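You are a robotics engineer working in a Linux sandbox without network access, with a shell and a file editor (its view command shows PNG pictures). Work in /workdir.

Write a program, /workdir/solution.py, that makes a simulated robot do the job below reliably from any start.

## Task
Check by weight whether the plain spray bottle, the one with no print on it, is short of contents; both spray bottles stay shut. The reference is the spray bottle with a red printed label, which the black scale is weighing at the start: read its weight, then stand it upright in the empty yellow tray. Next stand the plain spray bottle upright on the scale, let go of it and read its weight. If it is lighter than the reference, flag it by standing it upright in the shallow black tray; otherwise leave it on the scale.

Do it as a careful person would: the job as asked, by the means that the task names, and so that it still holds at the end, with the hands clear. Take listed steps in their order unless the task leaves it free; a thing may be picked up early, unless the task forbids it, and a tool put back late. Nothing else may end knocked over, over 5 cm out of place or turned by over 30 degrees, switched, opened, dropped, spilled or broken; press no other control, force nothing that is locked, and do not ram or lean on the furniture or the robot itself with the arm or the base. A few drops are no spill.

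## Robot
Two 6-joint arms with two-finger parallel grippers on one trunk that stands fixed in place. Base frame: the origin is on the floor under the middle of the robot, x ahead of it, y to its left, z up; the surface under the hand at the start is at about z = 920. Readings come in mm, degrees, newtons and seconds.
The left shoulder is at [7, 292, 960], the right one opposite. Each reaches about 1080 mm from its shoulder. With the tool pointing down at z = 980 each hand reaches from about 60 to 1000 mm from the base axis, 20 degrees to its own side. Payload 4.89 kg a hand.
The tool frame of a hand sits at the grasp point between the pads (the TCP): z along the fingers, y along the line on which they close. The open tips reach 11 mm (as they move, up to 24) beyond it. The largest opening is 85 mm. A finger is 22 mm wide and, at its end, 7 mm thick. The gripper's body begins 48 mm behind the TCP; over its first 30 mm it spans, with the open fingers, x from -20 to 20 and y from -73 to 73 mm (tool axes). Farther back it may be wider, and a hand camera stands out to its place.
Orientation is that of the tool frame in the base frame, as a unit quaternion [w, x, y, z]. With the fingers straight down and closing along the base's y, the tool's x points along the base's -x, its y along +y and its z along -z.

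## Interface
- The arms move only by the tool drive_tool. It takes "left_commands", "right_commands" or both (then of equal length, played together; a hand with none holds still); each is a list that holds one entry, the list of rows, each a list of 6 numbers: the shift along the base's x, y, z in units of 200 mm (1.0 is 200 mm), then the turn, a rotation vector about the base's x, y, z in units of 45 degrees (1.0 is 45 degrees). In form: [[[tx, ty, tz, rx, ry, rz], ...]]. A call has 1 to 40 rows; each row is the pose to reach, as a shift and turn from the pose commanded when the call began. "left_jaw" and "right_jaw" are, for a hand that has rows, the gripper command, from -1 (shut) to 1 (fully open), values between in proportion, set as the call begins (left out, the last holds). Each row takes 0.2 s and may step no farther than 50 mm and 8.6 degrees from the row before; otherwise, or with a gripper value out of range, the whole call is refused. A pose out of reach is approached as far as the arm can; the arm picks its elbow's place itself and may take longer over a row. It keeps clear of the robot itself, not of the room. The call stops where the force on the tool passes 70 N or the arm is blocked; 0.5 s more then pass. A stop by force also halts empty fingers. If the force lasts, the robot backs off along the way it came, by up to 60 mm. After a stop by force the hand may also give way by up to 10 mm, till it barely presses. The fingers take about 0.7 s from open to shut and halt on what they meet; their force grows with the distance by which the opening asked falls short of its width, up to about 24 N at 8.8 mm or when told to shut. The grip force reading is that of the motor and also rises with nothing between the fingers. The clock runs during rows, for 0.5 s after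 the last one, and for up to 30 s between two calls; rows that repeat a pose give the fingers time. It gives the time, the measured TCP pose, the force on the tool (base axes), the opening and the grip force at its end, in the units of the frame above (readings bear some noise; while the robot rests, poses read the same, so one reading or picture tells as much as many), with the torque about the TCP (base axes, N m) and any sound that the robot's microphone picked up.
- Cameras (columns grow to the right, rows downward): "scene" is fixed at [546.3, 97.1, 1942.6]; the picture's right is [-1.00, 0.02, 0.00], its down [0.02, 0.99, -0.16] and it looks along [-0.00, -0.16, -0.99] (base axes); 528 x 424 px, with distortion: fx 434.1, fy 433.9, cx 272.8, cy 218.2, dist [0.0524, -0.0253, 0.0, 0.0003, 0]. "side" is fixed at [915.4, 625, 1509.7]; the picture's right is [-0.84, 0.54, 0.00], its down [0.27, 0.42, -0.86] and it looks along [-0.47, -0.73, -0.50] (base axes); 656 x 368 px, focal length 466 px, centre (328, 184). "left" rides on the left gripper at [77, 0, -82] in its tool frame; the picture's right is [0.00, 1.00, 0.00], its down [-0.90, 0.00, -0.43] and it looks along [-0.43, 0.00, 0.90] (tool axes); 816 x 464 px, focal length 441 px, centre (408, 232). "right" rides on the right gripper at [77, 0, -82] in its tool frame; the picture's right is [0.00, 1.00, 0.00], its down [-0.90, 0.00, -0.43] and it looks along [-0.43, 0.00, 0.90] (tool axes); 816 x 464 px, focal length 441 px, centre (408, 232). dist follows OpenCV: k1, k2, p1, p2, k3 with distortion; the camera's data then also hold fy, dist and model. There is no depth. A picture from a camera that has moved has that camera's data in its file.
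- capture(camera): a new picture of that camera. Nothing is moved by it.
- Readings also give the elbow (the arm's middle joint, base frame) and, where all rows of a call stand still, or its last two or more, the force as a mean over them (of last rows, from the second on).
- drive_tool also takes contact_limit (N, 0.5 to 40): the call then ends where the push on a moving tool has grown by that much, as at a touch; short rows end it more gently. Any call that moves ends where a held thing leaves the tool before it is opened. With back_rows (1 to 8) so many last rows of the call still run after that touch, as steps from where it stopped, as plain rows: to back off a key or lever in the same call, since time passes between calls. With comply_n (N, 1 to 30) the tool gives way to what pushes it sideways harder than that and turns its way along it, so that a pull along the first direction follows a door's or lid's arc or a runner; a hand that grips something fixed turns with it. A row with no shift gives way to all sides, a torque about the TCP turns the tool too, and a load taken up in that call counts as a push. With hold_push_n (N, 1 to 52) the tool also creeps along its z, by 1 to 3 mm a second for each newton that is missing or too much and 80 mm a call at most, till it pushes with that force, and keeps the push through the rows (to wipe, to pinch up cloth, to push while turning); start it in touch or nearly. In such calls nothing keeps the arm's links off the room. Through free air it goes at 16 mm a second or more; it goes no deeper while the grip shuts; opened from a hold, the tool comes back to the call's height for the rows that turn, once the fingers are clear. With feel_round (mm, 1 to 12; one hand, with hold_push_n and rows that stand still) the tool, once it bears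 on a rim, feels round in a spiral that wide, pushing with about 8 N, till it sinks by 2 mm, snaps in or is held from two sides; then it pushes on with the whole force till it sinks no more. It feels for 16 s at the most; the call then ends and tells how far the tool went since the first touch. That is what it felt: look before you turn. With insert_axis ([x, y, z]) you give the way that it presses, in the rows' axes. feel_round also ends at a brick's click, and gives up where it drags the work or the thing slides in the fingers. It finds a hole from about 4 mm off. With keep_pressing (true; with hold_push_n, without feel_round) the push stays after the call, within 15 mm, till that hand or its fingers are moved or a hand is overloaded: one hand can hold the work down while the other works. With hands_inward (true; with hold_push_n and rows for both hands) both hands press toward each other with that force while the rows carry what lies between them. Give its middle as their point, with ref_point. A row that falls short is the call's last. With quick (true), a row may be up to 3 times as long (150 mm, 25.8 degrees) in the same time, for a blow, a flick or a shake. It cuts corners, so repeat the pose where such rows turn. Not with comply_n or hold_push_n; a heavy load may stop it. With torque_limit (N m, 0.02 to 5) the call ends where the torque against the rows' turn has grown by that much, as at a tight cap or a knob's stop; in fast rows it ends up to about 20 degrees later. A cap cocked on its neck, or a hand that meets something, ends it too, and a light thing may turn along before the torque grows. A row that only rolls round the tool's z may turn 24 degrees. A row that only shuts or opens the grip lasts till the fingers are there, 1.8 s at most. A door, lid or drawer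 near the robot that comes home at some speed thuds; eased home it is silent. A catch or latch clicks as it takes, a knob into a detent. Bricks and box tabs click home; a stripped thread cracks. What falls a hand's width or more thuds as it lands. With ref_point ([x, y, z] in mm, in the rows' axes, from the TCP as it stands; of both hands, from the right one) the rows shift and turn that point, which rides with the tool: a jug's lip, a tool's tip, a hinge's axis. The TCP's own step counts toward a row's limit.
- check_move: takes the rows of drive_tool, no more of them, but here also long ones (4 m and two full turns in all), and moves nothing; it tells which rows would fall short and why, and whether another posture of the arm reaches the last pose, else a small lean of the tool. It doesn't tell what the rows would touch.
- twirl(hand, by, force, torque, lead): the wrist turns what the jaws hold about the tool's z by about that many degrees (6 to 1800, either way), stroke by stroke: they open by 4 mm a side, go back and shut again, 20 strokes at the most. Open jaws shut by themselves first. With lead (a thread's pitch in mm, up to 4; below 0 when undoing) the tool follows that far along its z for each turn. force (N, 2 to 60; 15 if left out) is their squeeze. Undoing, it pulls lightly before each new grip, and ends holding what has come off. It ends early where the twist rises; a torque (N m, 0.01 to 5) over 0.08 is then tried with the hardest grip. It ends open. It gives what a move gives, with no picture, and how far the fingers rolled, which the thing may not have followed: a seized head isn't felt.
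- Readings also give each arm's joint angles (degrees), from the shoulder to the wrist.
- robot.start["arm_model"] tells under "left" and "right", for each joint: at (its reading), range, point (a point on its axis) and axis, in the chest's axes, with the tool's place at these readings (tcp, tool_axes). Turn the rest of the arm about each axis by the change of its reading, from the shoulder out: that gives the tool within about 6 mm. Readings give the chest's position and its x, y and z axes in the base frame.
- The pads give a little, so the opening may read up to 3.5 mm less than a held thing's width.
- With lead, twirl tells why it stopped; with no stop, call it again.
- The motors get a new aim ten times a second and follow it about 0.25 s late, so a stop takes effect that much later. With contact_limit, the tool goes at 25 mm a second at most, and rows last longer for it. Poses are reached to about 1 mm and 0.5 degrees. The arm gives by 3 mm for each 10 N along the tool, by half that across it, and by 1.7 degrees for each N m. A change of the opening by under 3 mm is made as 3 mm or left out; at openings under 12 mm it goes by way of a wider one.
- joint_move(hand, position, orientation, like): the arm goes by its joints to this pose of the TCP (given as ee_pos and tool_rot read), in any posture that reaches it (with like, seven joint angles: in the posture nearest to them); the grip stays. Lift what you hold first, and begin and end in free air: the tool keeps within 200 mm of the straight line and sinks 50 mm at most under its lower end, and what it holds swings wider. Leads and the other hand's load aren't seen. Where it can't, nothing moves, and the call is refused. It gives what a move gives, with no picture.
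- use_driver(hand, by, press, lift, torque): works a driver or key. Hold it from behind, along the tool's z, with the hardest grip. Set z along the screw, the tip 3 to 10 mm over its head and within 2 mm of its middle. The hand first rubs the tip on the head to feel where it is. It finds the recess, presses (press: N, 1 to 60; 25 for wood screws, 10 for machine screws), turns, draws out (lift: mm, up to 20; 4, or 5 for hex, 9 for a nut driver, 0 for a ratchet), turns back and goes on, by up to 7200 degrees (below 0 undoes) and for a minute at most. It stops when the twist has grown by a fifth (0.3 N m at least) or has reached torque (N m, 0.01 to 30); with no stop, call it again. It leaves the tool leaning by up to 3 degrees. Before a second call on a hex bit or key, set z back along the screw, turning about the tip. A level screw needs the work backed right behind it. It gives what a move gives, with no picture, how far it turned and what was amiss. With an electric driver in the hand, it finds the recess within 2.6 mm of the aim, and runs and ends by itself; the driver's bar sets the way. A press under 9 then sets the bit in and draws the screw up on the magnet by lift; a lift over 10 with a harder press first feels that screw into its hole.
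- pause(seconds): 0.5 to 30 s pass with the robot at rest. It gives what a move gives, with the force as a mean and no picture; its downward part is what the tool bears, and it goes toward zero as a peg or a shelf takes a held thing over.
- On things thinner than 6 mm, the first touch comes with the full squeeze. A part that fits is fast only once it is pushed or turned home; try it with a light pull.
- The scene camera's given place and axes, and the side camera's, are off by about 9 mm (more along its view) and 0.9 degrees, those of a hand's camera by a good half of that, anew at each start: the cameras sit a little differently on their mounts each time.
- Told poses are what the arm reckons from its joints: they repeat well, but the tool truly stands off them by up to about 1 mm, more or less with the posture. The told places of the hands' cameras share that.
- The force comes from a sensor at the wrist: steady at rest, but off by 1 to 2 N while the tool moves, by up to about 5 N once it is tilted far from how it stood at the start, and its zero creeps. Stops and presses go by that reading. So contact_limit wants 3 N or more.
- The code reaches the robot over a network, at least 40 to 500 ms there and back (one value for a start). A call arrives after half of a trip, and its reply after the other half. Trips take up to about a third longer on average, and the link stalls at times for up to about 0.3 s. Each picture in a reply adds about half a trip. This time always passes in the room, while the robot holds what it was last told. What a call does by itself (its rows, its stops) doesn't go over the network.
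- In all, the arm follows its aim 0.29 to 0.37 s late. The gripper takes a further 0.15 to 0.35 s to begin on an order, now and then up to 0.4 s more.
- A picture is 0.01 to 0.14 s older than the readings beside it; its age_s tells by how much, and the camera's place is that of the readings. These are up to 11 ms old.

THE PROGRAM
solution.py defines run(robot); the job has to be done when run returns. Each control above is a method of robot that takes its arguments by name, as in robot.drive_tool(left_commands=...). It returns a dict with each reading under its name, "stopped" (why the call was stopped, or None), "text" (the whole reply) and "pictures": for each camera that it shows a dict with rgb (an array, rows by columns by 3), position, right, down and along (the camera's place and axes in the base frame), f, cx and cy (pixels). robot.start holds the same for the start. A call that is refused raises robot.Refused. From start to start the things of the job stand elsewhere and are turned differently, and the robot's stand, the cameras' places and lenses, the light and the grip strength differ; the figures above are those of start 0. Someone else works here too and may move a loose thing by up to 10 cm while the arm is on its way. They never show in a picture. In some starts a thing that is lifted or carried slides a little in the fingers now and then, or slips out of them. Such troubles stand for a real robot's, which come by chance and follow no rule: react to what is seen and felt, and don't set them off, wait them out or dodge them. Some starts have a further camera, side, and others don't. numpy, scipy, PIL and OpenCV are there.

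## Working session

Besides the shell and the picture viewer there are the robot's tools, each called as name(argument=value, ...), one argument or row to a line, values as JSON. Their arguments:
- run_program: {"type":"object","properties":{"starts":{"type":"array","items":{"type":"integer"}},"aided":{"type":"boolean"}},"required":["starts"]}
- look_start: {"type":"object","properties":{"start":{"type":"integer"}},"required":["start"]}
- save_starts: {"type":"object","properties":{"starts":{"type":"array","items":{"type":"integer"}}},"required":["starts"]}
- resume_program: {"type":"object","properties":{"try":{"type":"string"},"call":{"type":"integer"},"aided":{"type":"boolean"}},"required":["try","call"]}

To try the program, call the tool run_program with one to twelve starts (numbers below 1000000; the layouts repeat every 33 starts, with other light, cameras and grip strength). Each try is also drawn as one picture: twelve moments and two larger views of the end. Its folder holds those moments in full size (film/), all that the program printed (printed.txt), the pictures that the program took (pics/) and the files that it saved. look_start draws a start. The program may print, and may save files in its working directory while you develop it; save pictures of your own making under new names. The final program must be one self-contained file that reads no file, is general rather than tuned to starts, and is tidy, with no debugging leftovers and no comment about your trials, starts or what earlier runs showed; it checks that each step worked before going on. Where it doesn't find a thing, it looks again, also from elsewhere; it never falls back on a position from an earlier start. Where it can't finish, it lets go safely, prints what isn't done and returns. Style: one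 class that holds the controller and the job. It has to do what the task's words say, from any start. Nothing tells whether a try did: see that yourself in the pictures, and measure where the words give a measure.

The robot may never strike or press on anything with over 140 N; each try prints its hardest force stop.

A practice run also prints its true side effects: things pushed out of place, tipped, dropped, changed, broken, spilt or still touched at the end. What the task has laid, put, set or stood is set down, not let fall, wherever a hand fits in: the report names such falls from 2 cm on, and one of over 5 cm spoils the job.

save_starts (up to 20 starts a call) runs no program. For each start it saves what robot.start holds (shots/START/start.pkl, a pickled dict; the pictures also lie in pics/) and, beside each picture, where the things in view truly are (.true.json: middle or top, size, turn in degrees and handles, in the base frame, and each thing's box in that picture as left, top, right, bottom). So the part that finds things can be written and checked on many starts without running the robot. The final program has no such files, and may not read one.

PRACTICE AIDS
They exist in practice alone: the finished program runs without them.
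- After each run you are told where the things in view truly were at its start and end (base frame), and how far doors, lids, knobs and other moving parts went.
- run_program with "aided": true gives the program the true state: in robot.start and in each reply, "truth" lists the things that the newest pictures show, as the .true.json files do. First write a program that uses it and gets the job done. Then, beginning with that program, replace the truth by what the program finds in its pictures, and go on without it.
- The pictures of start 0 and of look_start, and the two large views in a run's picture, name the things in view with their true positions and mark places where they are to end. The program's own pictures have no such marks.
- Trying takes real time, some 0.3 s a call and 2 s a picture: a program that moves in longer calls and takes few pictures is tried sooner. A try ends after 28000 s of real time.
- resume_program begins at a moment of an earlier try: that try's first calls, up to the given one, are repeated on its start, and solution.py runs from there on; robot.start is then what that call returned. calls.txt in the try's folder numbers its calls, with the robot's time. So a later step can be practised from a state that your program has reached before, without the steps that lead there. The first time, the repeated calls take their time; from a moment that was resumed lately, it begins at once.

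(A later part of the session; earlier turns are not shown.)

run_program(
  starts=[27,28,32,21,17,1],
  aided=true,
)

```text
start 27: the program ran to its end; ended at 59 s after 58 calls; force stops 0; side effects: none; picture: runs/009_start27/film.png
truly, at the start (base frame, mm): labelled spray bottle middle [458.0, -176.0, 1049.0], turned -90.0 degrees; finished parts tray top [464.0, 241.0, 925.0], turned -152.0 degrees; plain spray bottle middle [683.0, 16.0, 1034.0], turned -98.0 degrees; draining tray top [398.0, 27.0, 925.0], turned -92.0 degrees; spray head middle [458.0, -153.0, 1083.0], turned -90.0 degrees; labelled spray bottle trigger middle [458.0, -129.0, 1184.0], turned to -0.0 degrees (shut 0.0, open 20.0); wrapped printer hood middle [741.0, -202.0, 1316.0], turned to -0.0 degrees (shut 0.0, open 84.0); wrapped printer print key middle [623.0, -284.0, 993.0], slid to -0.0 (shut 0.0, open 2.0); wrapped printer arm key middle [626.0, -304.0, 993.0], slid to -0.0 (shut 0.0, open 2.0); wrapped printer confirm key middle [628.0, -325.0, 993.0], slid to -0.0 (shut 0.0, open 2.0); long paper towel middle [470.0, -231.0, 923.0], its own corners [[338.0, 7.0, 922.0], [318.0, -456.0, 923.0], [603.0, -467.0, 923.0], [623.0, -6.0, 923.0]], 100% lying open; silicone mat middle [466.0, -233.0, 921.0], its own corners [[321.0, 21.0, 921.0], [304.0, -477.0, 921.0], [611.0, -487.0, 921.0], [629.0, 10.0, 921.0]], 100% lying open; bench scale middle [440.0, -180.0, 930.0], turned -90.0 degrees; creased paper towel middle [475.0, -413.0, 928.0], its own corners [[370.0, -348.0, 923.0], [429.0, -530.0, 929.0], [580.0, -476.0, 923.0], [522.0, -299.0, 927.0]], 95% lying open; bench scale tare button middle [354.0, -234.0, 941.0], slid to -0.0 (shut 0.0,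 open 2.0); plain spray bottle trigger middle [689.0, 60.0, 1169.0], turned to -0.0 degrees (shut 0.0, open 20.0)
truly, at the end (base frame, mm): labelled spray bottle middle [466.0, 241.0, 1037.0], turned -48.0 degrees; finished parts tray top [465.0, 241.0, 925.0], turned -152.0 degrees; plain spray bottle middle [683.0, 16.0, 1034.0], turned -98.0 degrees; bench scale pan top [458.0, -179.0, 939.0], turned -90.0 degrees; draining tray top [398.0, 27.0, 925.0], turned -92.0 degrees; spray head middle [451.0, 258.0, 1071.0], turned -48.0 degrees; labelled spray bottle trigger middle [436.0, 274.0, 1172.0], turned to -0.0 degrees (shut 0.0, open 20.0); spray head middle [686.0, 38.0, 1068.0], turned -98.0 degrees; plain spray bottle trigger middle [689.0, 60.0, 1169.0], turned to -0.0 degrees (shut 0.0, open 20.0); draining tray middle [398.0, 27.0, 932.0], turned -92.0 degrees; wrapped printer hood middle [741.0, -202.0, 1316.0], turned to -0.0 degrees (shut 0.0, open 84.0); bench scale middle [440.0, -179.0, 930.0], turned -90.0 degrees; stained paper towel middle [452.0, 204.0, 923.0], its own corners [[320.0, 345.0, 923.0], [316.0, 67.0, 922.0], [586.0, 63.0, 923.0], [587.0, 343.0, 923.0]], 100% lying open; bench scale tare button middle [354.0, -234.0, 942.0], slid to -0.0 (shut 0.0, open 2.0); finished parts tray middle [465.0, 241.0, 933.0], turned -152.0 degrees; silicone mat middle [468.0, 253.0, 921.0], its own corners [[320.0, 493.0, 921.0], [304.0, 24.0, 921.0], [616.0, 13.0, 921.0], [632.0, 482.0, 921.0]], 100% lying open
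truly, parts that move: labelled spray bottle trigger turns from 0 (shut) to 20 (open) degrees: -0 at the start, -0 to -0 on the way, -0 at the end; wrapped printer hood turns from 0 (shut) to 84 (open) degrees: -0 at the start, -0 to -0 on the way, -0 at the end; wrapped printer print key slides from 0 (shut) to 2 (open) mm: -0 at the start, -0 to -0 on the way, -0 at the end; wrapped printer arm key slides from 0 (shut) to 2 (open) mm: -0 at the start, -0 to -0 on the way, -0 at the end; wrapped printer confirm key slides from 0 (shut) to 2 (open) mm: -0 at the start, -0 to -0 on the way, -0 at the end; bench scale tare button slides from 0 (shut) to 2 (open) mm: -0 at the start, -0 to -0 on the way, -0 at the end; plain spray bottle trigger turns from 0 (shut) to 20 (open) degrees: -0 at the start, -0 to -0 on the way, -0 at the end

start 28: the program ran to its end; ended at 63 s after 58 calls; force stops 0; side effects: none; picture: runs/009_start28/film.png
truly, at the start (base frame, mm): labelled spray bottle middle [458.0, -276.0, 1049.0], turned -91.0 degrees; finished parts tray top [409.0, 248.0, 925.0], turned -83.0 degrees; plain spray bottle middle [683.0, -84.0, 1034.0], turned -98.0 degrees; draining tray top [423.0, -39.0, 925.0], turned -159.0 degrees; spray head middle [458.0, -253.0, 1083.0], turned -91.0 degrees; labelled spray bottle trigger middle [458.0, -229.0, 1184.0], turned to -0.0 degrees (shut 0.0, open 20.0); wrapped printer hood middle [741.0, -302.0, 1316.0], turned to -0.0 degrees (shut 0.0, open 84.0); wrapped printer print key middle [623.0, -384.0, 993.0], slid to -0.0 (shut 0.0, open 2.0); spray head middle [686.0, -62.0, 1068.0], turned -98.0 degrees; wrapped printer arm key middle [626.0, -404.0, 993.0], slid to -0.0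 (shut 0.0, open 2.0); wrapped printer confirm key middle [628.0, -425.0, 993.0], slid to -0.0 (shut 0.0, open 2.0); bench scale middle [440.0, -280.0, 930.0], turned -90.0 degrees; silicone mat middle [468.0, 153.0, 921.0], its own corners [[320.0, 393.0, 921.0], [304.0, -76.0, 921.0], [616.0, -87.0, 921.0], [632.0, 382.0, 921.0]], 100% lying open; stained paper towel middle [452.0, 110.0, 923.0], its own corners [[325.0, 257.0, 923.0], [310.0, -22.0, 923.0], [579.0, -37.0, 923.0], [594.0, 243.0, 923.0]], 100% lying open; long paper towel middle [470.0, -331.0, 923.0], its own corners [[338.0, -94.0, 923.0], [319.0, -557.0, 923.0], [604.0, -568.0, 923.0], [622.0, -106.0, 923.0]], 100% lying open; silicone mat middle [466.0, -334.0, 921.0], its own corners [[321.0, -79.0, 921.0], [304.0, -577.0, 921.0], [611.0, -588.0, 921.0], [629.0, -90.0, 921.0]], 100% lying open
truly, at the end (base frame, mm): labelled spray bottle middle [410.0, 248.0, 1037.0], turned -44.0 degrees; finished parts tray top [409.0, 248.0, 925.0], turned -83.0 degrees; plain spray bottle middle [683.0, -84.0, 1034.0], turned -98.0 degrees; bench scale pan top [458.0, -280.0, 939.0], turned -90.0 degrees; draining tray top [423.0, -39.0, 925.0], turned -159.0 degrees; spray head middle [686.0, -62.0, 1068.0], turned -98.0 degrees; plain spray bottle trigger middle [689.0, -40.0, 1169.0], turned to -0.0 degrees (shut 0.0, open 20.0); spray head middle [394.0, 264.0, 1071.0], turned -44.0 degrees; draining tray middle [423.0, -39.0, 932.0], turned -159.0 degrees; labelled spray bottle trigger middle [378.0, 279.0, 1172.0], turned to -0.0 degrees (shut 0.0, open 20.0); bench scale middle [440.0, -280.0, 930.0], turned -90.0 degrees; stained paper towel middle [452.0, 110.0, 923.0], its own corners [[325.0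, 257.0, 923.0], [310.0, -22.0, 923.0], [579.0, -37.0, 923.0], [594.0, 243.0, 923.0]], 100% lying open; bench scale tare button middle [354.0, -335.0, 941.0], slid to -0.0 (shut 0.0, open 2.0); wrapped printer hood middle [741.0, -302.0, 1316.0], turned to -0.0 degrees (shut 0.0, open 84.0); silicone mat middle [468.0, 153.0, 921.0], its own corners [[320.0, 393.0, 921.0], [304.0, -76.0, 921.0], [616.0, -87.0, 921.0], [632.0, 382.0, 921.0]], 100% lying open; long paper towel middle [470.0, -331.0, 923.0], its own corners [[338.0, -94.0, 923.0], [319.0, -557.0, 923.0], [604.0, -567.0, 923.0], [622.0, -106.0, 923.0]], 100% lying open
truly, parts that move: labelled spray bottle trigger turns from 0 (shut) to 20 (open) degrees: -0 at the start, -0 to -0 on the way, -0 at the end; wrapped printer hood turns from 0 (shut) to 84 (open) degrees: -0 at the start, -0 to -0 on the way, -0 at the end; wrapped printer print key slides from 0 (shut) to 2 (open) mm: -0 at the start, -0 to -0 on the way, -0 at the end; wrapped printer arm key slides from 0 (shut) to 2 (open) mm: -0 at the start, -0 to -0 on the way, -0 at the end; wrapped printer confirm key slides from 0 (shut) to 2 (open) mm: -0 at the start, -0 to -0 on the way, -0 at the end; plain spray bottle trigger turns from 0 (shut) to 20 (open) degrees: -0 at the start, -0 to -0 on the way, -0 at the end; bench scale tare button slides from 0 (shut) to 2 (open) mm: -0 at the start, -0 to -0 on the way, -0 at the end

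start 32: the program ran to its end; ended at 63 s after 58 calls; force stops 1, the hardest at 78 N; side effects: none; picture: runs/009_start32/film.png
truly, at the start (base frame, mm): labelled spray bottle middle [508.0, -328.0, 1049.0], turned -90.0 degrees; finished parts tray top [497.0, 172.0, 925.0], turned -164.0 degrees; plain spray bottle middle [733.0, -134.0, 1034.0], turned -98.0 degrees; draining tray top [546.0, -115.0, 925.0], turned 62.0 degrees; spray head middle [508.0, -304.0, 1083.0], turned -90.0 degrees; labelled spray bottle trigger middle [508.0, -280.0, 1184.0], turned to -0.0 degrees (shut 0.0, open 20.0); stained paper towel middle [501.0, 60.0, 923.0], its own corners [[373.0, 207.0, 922.0], [359.0, -73.0, 923.0], [628.0, -86.0, 922.0], [643.0, 193.0, 923.0]], 100% lying open; silicone mat middle [518.0, 103.0, 921.0], its own corners [[370.0, 343.0, 921.0], [354.0, -126.0, 921.0], [666.0, -137.0, 921.0], [682.0, 332.0, 921.0]], 100% lying open; finished parts tray middle [497.0, 172.0, 933.0], turned -164.0 degrees; bench scale tare button middle [404.0, -385.0, 941.0], slid to -0.0 (shut 0.0, open 2.0); bench scale middle [490.0, -330.0, 930.0], turned -90.0 degrees; draining tray middle [546.0, -115.0, 932.0], turned 62.0 degrees; long paper towel middle [520.0, -382.0, 924.0], its own corners [[390.0, -143.0, 923.0], [368.0, -607.0, 923.0], [653.0, -618.0, 923.0], [674.0, -161.0, 923.0]], 100% lying open; silicone mat middle [516.0, -384.0, 921.0], its own corners [[371.0, -130.0, 921.0], [354.0, -628.0, 921.0], [661.0, -637.0, 921.0], [679.0, -140.0, 921.0]], 100% lying open; wrapped printer hood middle [791.0, -352.0, 1316.0], turned to -0.0 degrees (shut 0.0, open 84.0); plain spray bottle trigger middle [739.0, -90.0, 1169.0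], turned to -0.0 degrees (shut 0.0, open 20.0)
truly, at the end (base frame, mm): labelled spray bottle middle [499.0, 172.0, 1037.0], turned -53.0 degrees; finished parts tray top [498.0, 172.0, 925.0], turned -164.0 degrees; plain spray bottle middle [733.0, -134.0, 1034.0], turned -98.0 degrees; bench scale pan top [508.0, -330.0, 939.0], turned -90.0 degrees; draining tray top [546.0, -115.0, 925.0], turned 62.0 degrees; spray head middle [736.0, -112.0, 1068.0], turned -98.0 degrees; plain spray bottle trigger middle [739.0, -90.0, 1169.0], turned to -0.0 degrees (shut 0.0, open 20.0); spray head middle [485.0, 190.0, 1071.0], turned -53.0 degrees; draining tray middle [546.0, -115.0, 932.0], turned 62.0 degrees; labelled spray bottle trigger middle [472.0, 208.0, 1172.0], turned to -0.0 degrees (shut 0.0, open 20.0); wrapped printer hood middle [791.0, -352.0, 1316.0], turned to -0.0 degrees (shut 0.0, open 84.0); bench scale middle [490.0, -330.0, 930.0], turned -90.0 degrees; stained paper towel middle [501.0, 60.0, 923.0], its own corners [[373.0, 207.0, 922.0], [359.0, -73.0, 923.0], [628.0, -86.0, 922.0], [643.0, 193.0, 923.0]], 100% lying open; silicone mat middle [518.0, 103.0, 921.0], its own corners [[370.0, 343.0, 921.0], [354.0, -126.0, 921.0], [666.0, -137.0, 921.0], [682.0, 332.0, 921.0]], 100% lying open; long paper towel middle [521.0, -382.0, 924.0], its own corners [[390.0, -143.0, 923.0], [368.0, -607.0, 923.0], [653.0, -618.0, 923.0], [674.0, -161.0, 923.0]], 100% lying open; silicone mat middle [516.0, -384.0, 921.0], its own corners [[371.0, -130.0, 921.0], [354.0, -628.0, 921.0], [661.0, -637.0, 921.0], [679.0, -140.0, 921.0]], 100% lying open
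truly, parts that move: labelled spray bottle trigger turns from 0 (shut) to 20 (open) degrees: -0 at the start, -0 to -0 on the way, -0 at the end; bench scale tare button slides from 0 (shut) to 2 (open) mm: -0 at the start, -0 to -0 on the way, -0 at the end; wrapped printer hood turns from 0 (shut) to 84 (open) degrees: -0 at the start, -0 to -0 on the way, -0 at the end; plain spray bottle trigger turns from 0 (shut) to 20 (open) degrees: -0 at the start, -0 to -0 on the way, -0 at the end; wrapped printer print key slides from 0 (shut) to 2 (open) mm: -0 at the start, -0 to -0 on the way, -0 at the end; wrapped printer arm key slides from 0 (shut) to 2 (open) mm: -0 at the start, -0 to -0 on the way, -0 at the end; wrapped printer confirm key slides from 0 (shut) to 2 (open) mm: -0 at the start, -0 to -0 on the way, -0 at the end

start 21: the program ran to its end; ended at 81 s after 58 calls; force stops 1, the hardest at 70 N; side effects: none; picture: runs/009_start21/film.png
truly, at the start (base frame, mm): labelled spray bottle middle [559.0, -124.0, 1049.0], turned -90.0 degrees; finished parts tray top [510.0, 384.0, 925.0], turned 180.0 degrees; plain spray bottle middle [783.0, 66.0, 1034.0], turned -98.0 degrees; draining tray top [529.0, 88.0, 925.0], turned 84.0 degrees; spray head middle [558.0, -101.0, 1083.0], turned -90.0 degrees; labelled spray bottle trigger middle [558.0, -77.0, 1184.0], turned to -0.0 degrees (shut 0.0, open 20.0); bench scale tare button middle [454.0, -183.0, 941.0], slid to -0.0 (shut 0.0, open 2.0); bench scale middle [540.0, -129.0, 930.0], turned -90.0 degrees; long paper towel middle [570.0, -181.0, 924.0], its own corners [[438.0, 53.0, 923.0], [418.0, -406.0, 923.0], [702.0, -417.0, 923.0], [722.0, 44.0, 923.0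]], 100% lying open; silicone mat middle [566.0, -184.0, 921.0], its own corners [[421.0, 70.0, 921.0], [403.0, -426.0, 921.0], [711.0, -437.0, 921.0], [728.0, 59.0, 921.0]], 100% lying open; wrapped printer print key middle [723.0, -234.0, 993.0], slid to -0.0 (shut 0.0, open 2.0); wrapped printer arm key middle [726.0, -255.0, 993.0], slid to -0.0 (shut 0.0, open 2.0); wrapped printer confirm key middle [728.0, -275.0, 993.0], slid to -0.0 (shut 0.0, open 2.0); creased paper towel middle [574.0, -362.0, 928.0], its own corners [[470.0, -295.0, 923.0], [529.0, -480.0, 929.0], [679.0, -427.0, 923.0], [623.0, -248.0, 928.0]], 96% lying open; wrapped printer hood middle [841.0, -152.0, 1316.0], turned to -0.0 degrees (shut 0.0, open 84.0); finished parts tray middle [510.0, 384.0, 933.0], turned 180.0 degrees
truly, at the end (base frame, mm): labelled spray bottle middle [512.0, 381.0, 1037.0], turned -46.0 degrees; finished parts tray top [511.0, 384.0, 925.0], turned 180.0 degrees; plain spray bottle middle [783.0, 66.0, 1034.0], turned -98.0 degrees; bench scale pan top [558.0, -129.0, 939.0], turned -90.0 degrees; draining tray top [529.0, 88.0, 925.0], turned 84.0 degrees; spray head middle [786.0, 88.0, 1068.0], turned -98.0 degrees; plain spray bottle trigger middle [789.0, 110.0, 1169.0], turned to -0.0 degrees (shut 0.0, open 20.0); draining tray middle [529.0, 88.0, 932.0], turned 84.0 degrees; spray head middle [496.0, 397.0, 1071.0], turned -46.0 degrees; labelled spray bottle trigger middle [481.0, 414.0, 1172.0], turned to -0.0 degrees (shut 0.0, open 20.0); stained paper towel middle [552.0, 260.0, 922.0], its own corners [[425.0, 407.0, 922.0], [410.0, 127.0, 923.0], [679.0, 113.0, 923.0], [694.0, 393.0, 923.0]], 100% lying open; bench scale middle [540.0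, -129.0, 930.0], turned -90.0 degrees; wrapped printer hood middle [841.0, -152.0, 1316.0], turned to -0.0 degrees (shut 0.0, open 84.0); silicone mat middle [568.0, 303.0, 921.0], its own corners [[420.0, 543.0, 921.0], [404.0, 74.0, 921.0], [716.0, 63.0, 921.0], [732.0, 532.0, 921.0]], 100% lying open; bench scale tare button middle [454.0, -183.0, 941.0], slid to -0.0 (shut 0.0, open 2.0); long paper towel middle [570.0, -181.0, 924.0], its own corners [[438.0, 53.0, 923.0], [418.0, -406.0, 923.0], [702.0, -417.0, 923.0], [722.0, 44.0, 923.0]], 100% lying open
truly, parts that move: labelled spray bottle trigger turns from 0 (shut) to 20 (open) degrees: -0 at the start, -0 to -0 on the way, -0 at the end; bench scale tare button slides from 0 (shut) to 2 (open) mm: -0 at the start, -0 to -0 on the way, -0 at the end; wrapped printer print key slides from 0 (shut) to 2 (open) mm: -0 at the start, -0 to -0 on the way, -0 at the end; wrapped printer arm key slides from 0 (shut) to 2 (open) mm: -0 at the start, -0 to -0 on the way, -0 at the end; wrapped printer confirm key slides from 0 (shut) to 2 (open) mm: -0 at the start, -0 to -0 on the way, -0 at the end; wrapped printer hood turns from 0 (shut) to 84 (open) degrees: -0 at the start, -0 to -0 on the way, -0 at the end; plain spray bottle trigger turns from 0 (shut) to 20 (open) degrees: -0 at the start, -0 to -0 on the way, -0 at the end

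start 17: the program ran to its end; ended at 60 s after 58 calls; force stops 0; side effects: none; picture: runs/009_start17/film.png
truly, at the start (base frame, mm): labelled spray bottle middle [557.0, -174.0, 1049.0], turned -91.0 degrees; finished parts tray top [489.0, 326.0, 925.0], turned 42.0 degrees; plain spray bottle middle [783.0, 16.0, 1034.0], turned -98.0 degrees; bench scale pan top [558.0, -180.0, 939.0], turned -90.0 degrees; draining tray top [636.0, 64.0, 925.0], turned -95.0 degrees; spray head middle [557.0, -151.0, 1083.0], turned -91.0 degrees; labelled spray bottle trigger middle [558.0, -127.0, 1184.0], turned to -0.0 degrees (shut 0.0, open 20.0); stained paper towel middle [546.0, 215.0, 924.0], its own corners [[420.0, 359.0, 922.0], [408.0, 82.0, 923.0], [670.0, 67.0, 922.0], [689.0, 347.0, 923.0]], 100% lying open; bench scale tare button middle [454.0, -235.0, 941.0], slid to -0.0 (shut 0.0, open 2.0); silicone mat middle [568.0, 253.0, 921.0], its own corners [[420.0, 493.0, 921.0], [404.0, 24.0, 921.0], [716.0, 13.0, 921.0], [732.0, 482.0, 921.0]], 100% lying open; finished parts tray middle [489.0, 326.0, 933.0], turned 42.0 degrees; bench scale middle [540.0, -180.0, 930.0], turned -90.0 degrees; draining tray middle [636.0, 64.0, 932.0], turned -95.0 degrees; long paper towel middle [570.0, -231.0, 923.0], its own corners [[438.0, 6.0, 923.0], [418.0, -457.0, 923.0], [703.0, -468.0, 923.0], [723.0, -7.0, 922.0]], 100% lying open; plain spray bottle trigger middle [789.0, 60.0, 1169.0], turned to -0.0 degrees (shut 0.0, open 20.0); silicone mat middle [566.0, -234.0, 921.0], its own corners [[421.0, 21.0, 921.0], [404.0, -477.0, 921.0], [711.0, -487.0, 921.0], [729.0, 9.0, 921.0]], 100% lying open
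truly, at the end (base frame, mm): labelled spray bottle middle [491.0, 324.0, 1037.0], turned -47.0 degrees; finished parts tray top [491.0, 324.0, 925.0], turned 42.0 degrees; plain spray bottle middle [783.0, 16.0, 1034.0], turned -98.0 degrees; bench scale pan top [558.0, -180.0, 939.0], turned -90.0 degrees; draining tray top [636.0, 64.0, 925.0], turned -95.0 degrees; spray head middle [786.0, 38.0, 1068.0], turned -98.0 degrees; spray head middle [475.0, 341.0, 1071.0], turned -47.0 degrees; plain spray bottle trigger middle [789.0, 60.0, 1169.0], turned to -0.0 degrees (shut 0.0, open 20.0); labelled spray bottle trigger middle [460.0, 357.0, 1172.0], turned to -0.0 degrees (shut 0.0, open 20.0); draining tray middle [636.0, 64.0, 932.0], turned -95.0 degrees; bench scale middle [540.0, -180.0, 930.0], turned -90.0 degrees; stained paper towel middle [546.0, 215.0, 924.0], its own corners [[420.0, 358.0, 922.0], [408.0, 82.0, 923.0], [670.0, 67.0, 922.0], [689.0, 347.0, 923.0]], 100% lying open; bench scale tare button middle [454.0, -235.0, 941.0], slid to -0.0 (shut 0.0, open 2.0); silicone mat middle [568.0, 253.0, 921.0], its own corners [[420.0, 493.0, 921.0], [404.0, 24.0, 921.0], [716.0, 13.0, 921.0], [732.0, 482.0, 921.0]], 100% lying open; wrapped printer hood middle [841.0, -202.0, 1316.0], turned to -0.0 degrees (shut 0.0, open 84.0); long paper towel middle [570.0, -231.0, 923.0], its own corners [[438.0, 6.0, 923.0], [418.0, -457.0, 923.0], [703.0, -467.0, 923.0], [723.0, -7.0, 922.0]], 100% lying open
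truly, parts that move: labelled spray bottle trigger turns from 0 (shut) to 20 (open) degrees: -0 at the start, -0 to -0 on the way, -0 at the end; bench scale tare button slides from 0 (shut) to 2 (open) mm: -0 at the start, -0 to -0 on the way, -0 at the end; plain spray bottle trigger turns from 0 (shut) to 20 (open) degrees: -0 at the start, -0 to -0 on the way, -0 at the end; wrapped printer print key slides from 0 (shut) to 2 (open) mm: -0 at the start, -0 to -0 on the way, -0 at the end; wrapped printer arm key slides from 0 (shut) to 2 (open) mm: -0 at the start, -0 to -0 on the way, -0 at the end; wrapped printer hood turns from 0 (shut) to 84 (open) degrees: -0 at the start, -0 to -0 on the way, -0 at the end; wrapped printer confirm key slides from 0 (shut) to 2 (open) mm: -0 at the start, -0 to -0 on the way, -0 at the end

start 1: the program ran to its end; ended at 66 s after 58 calls; force stops 1, the hardest at 72 N; side effects: none; picture: runs/009_start1/film.png
truly, at the start (base frame, mm): labelled spray bottle middle [608.0, -176.0, 1049.0], turned -92.0 degrees; finished parts tray top [593.0, 291.0, 925.0], turned -127.0 degrees; plain spray bottle middle [833.0, 16.0, 1034.0], turned -98.0 degrees; draining tray top [624.0, 43.0, 925.0], turned 171.0 degrees; spray head middle [608.0, -153.0, 1083.0], turned -92.0 degrees; labelled spray bottle trigger middle [609.0, -129.0, 1184.0], turned to -0.0 degrees (shut 0.0, open 20.0); bench scale tare button middle [504.0, -235.0, 941.0], slid to -0.0 (shut 0.0, open 2.0); bench scale middle [590.0, -180.0, 930.0], turned -90.0 degrees; finished parts tray middle [593.0, 291.0, 933.0], turned -127.0 degrees; stained paper towel middle [596.0, 206.0, 923.0], its own corners [[465.0, 349.0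, 923.0], [459.0, 72.0, 923.0], [728.0, 64.0, 923.0], [734.0, 341.0, 923.0]], 100% lying open; long paper towel middle [620.0, -231.0, 923.0], its own corners [[488.0, 7.0, 923.0], [468.0, -457.0, 923.0], [753.0, -468.0, 923.0], [773.0, -6.0, 923.0]], 100% lying open; silicone mat middle [616.0, -234.0, 921.0], its own corners [[471.0, 21.0, 921.0], [453.0, -477.0, 921.0], [761.0, -487.0, 921.0], [779.0, 9.0, 921.0]], 100% lying open; silicone mat middle [618.0, 253.0, 921.0], its own corners [[470.0, 493.0, 921.0], [454.0, 24.0, 921.0], [766.0, 13.0, 921.0], [782.0, 482.0, 921.0]], 100% lying open; wrapped printer print key middle [773.0, -284.0, 993.0], slid to -0.0 (shut 0.0, open 2.0); wrapped printer arm key middle [776.0, -305.0, 993.0], slid to -0.0 (shut 0.0, open 2.0); draining tray middle [624.0, 43.0, 932.0], turned 171.0 degrees
truly, at the end (base frame, mm): labelled spray bottle middle [595.0, 289.0, 1037.0], turned -53.0 degrees; finished parts tray top [594.0, 291.0, 925.0], turned -127.0 degrees; plain spray bottle middle [833.0, 16.0, 1034.0], turned -98.0 degrees; bench scale pan top [608.0, -180.0, 939.0], turned -90.0 degrees; draining tray top [624.0, 43.0, 925.0], turned 171.0 degrees; spray head middle [836.0, 38.0, 1068.0], turned -98.0 degrees; plain spray bottle trigger middle [839.0, 60.0, 1169.0], turned to -0.0 degrees (shut 0.0, open 20.0); spray head middle [582.0, 308.0, 1071.0], turned -53.0 degrees; labelled spray bottle trigger middle [569.0, 325.0, 1172.0], turned to -0.0 degrees (shut 0.0, open 20.0); draining tray middle [624.0, 43.0, 932.0], turned 171.0 degrees; wrapped printer hood middle [891.0, -202.0, 1316.0], turned to -0.0 degrees (shut 0.0, open 84.0); bench scale middle [590.0, -180.0, 930.0], turned -90.0 degrees; stained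 paper towel middle [596.0, 206.0, 923.0], its own corners [[465.0, 349.0, 923.0], [459.0, 72.0, 923.0], [728.0, 64.0, 923.0], [734.0, 341.0, 923.0]], 100% lying open; bench scale tare button middle [504.0, -235.0, 941.0], slid to -0.0 (shut 0.0, open 2.0); long paper towel middle [620.0, -231.0, 923.0], its own corners [[488.0, 7.0, 923.0], [468.0, -457.0, 923.0], [753.0, -468.0, 923.0], [773.0, -7.0, 923.0]], 100% lying open; silicone mat middle [618.0, 253.0, 921.0], its own corners [[470.0, 493.0, 921.0], [454.0, 24.0, 921.0], [766.0, 13.0, 921.0], [782.0, 482.0, 921.0]], 100% lying open
truly, parts that move: labelled spray bottle trigger turns from 0 (shut) to 20 (open) degrees: -0 at the start, -0 to -0 on the way, -0 at the end; bench scale tare button slides from 0 (shut) to 2 (open) mm: -0 at the start, -0 to -0 on the way, -0 at the end; wrapped printer print key slides from 0 (shut) to 2 (open) mm: -0 at the start, -0 to -0 on the way, -0 at the end; wrapped printer arm key slides from 0 (shut) to 2 (open) mm: -0 at the start, -0 to -0 on the way, -0 at the end; wrapped printer hood turns from 0 (shut) to 84 (open) degrees: -0 at the start, -0 to -0 on the way, -0 at the end; plain spray bottle trigger turns from 0 (shut) to 20 (open) degrees: -0 at the start, -0 to -0 on the way, -0 at the end; wrapped printer confirm key slides from 0 (shut) to 2 (open) mm: -0 at the start, -0 to -0 on the way, -0 at the end
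```

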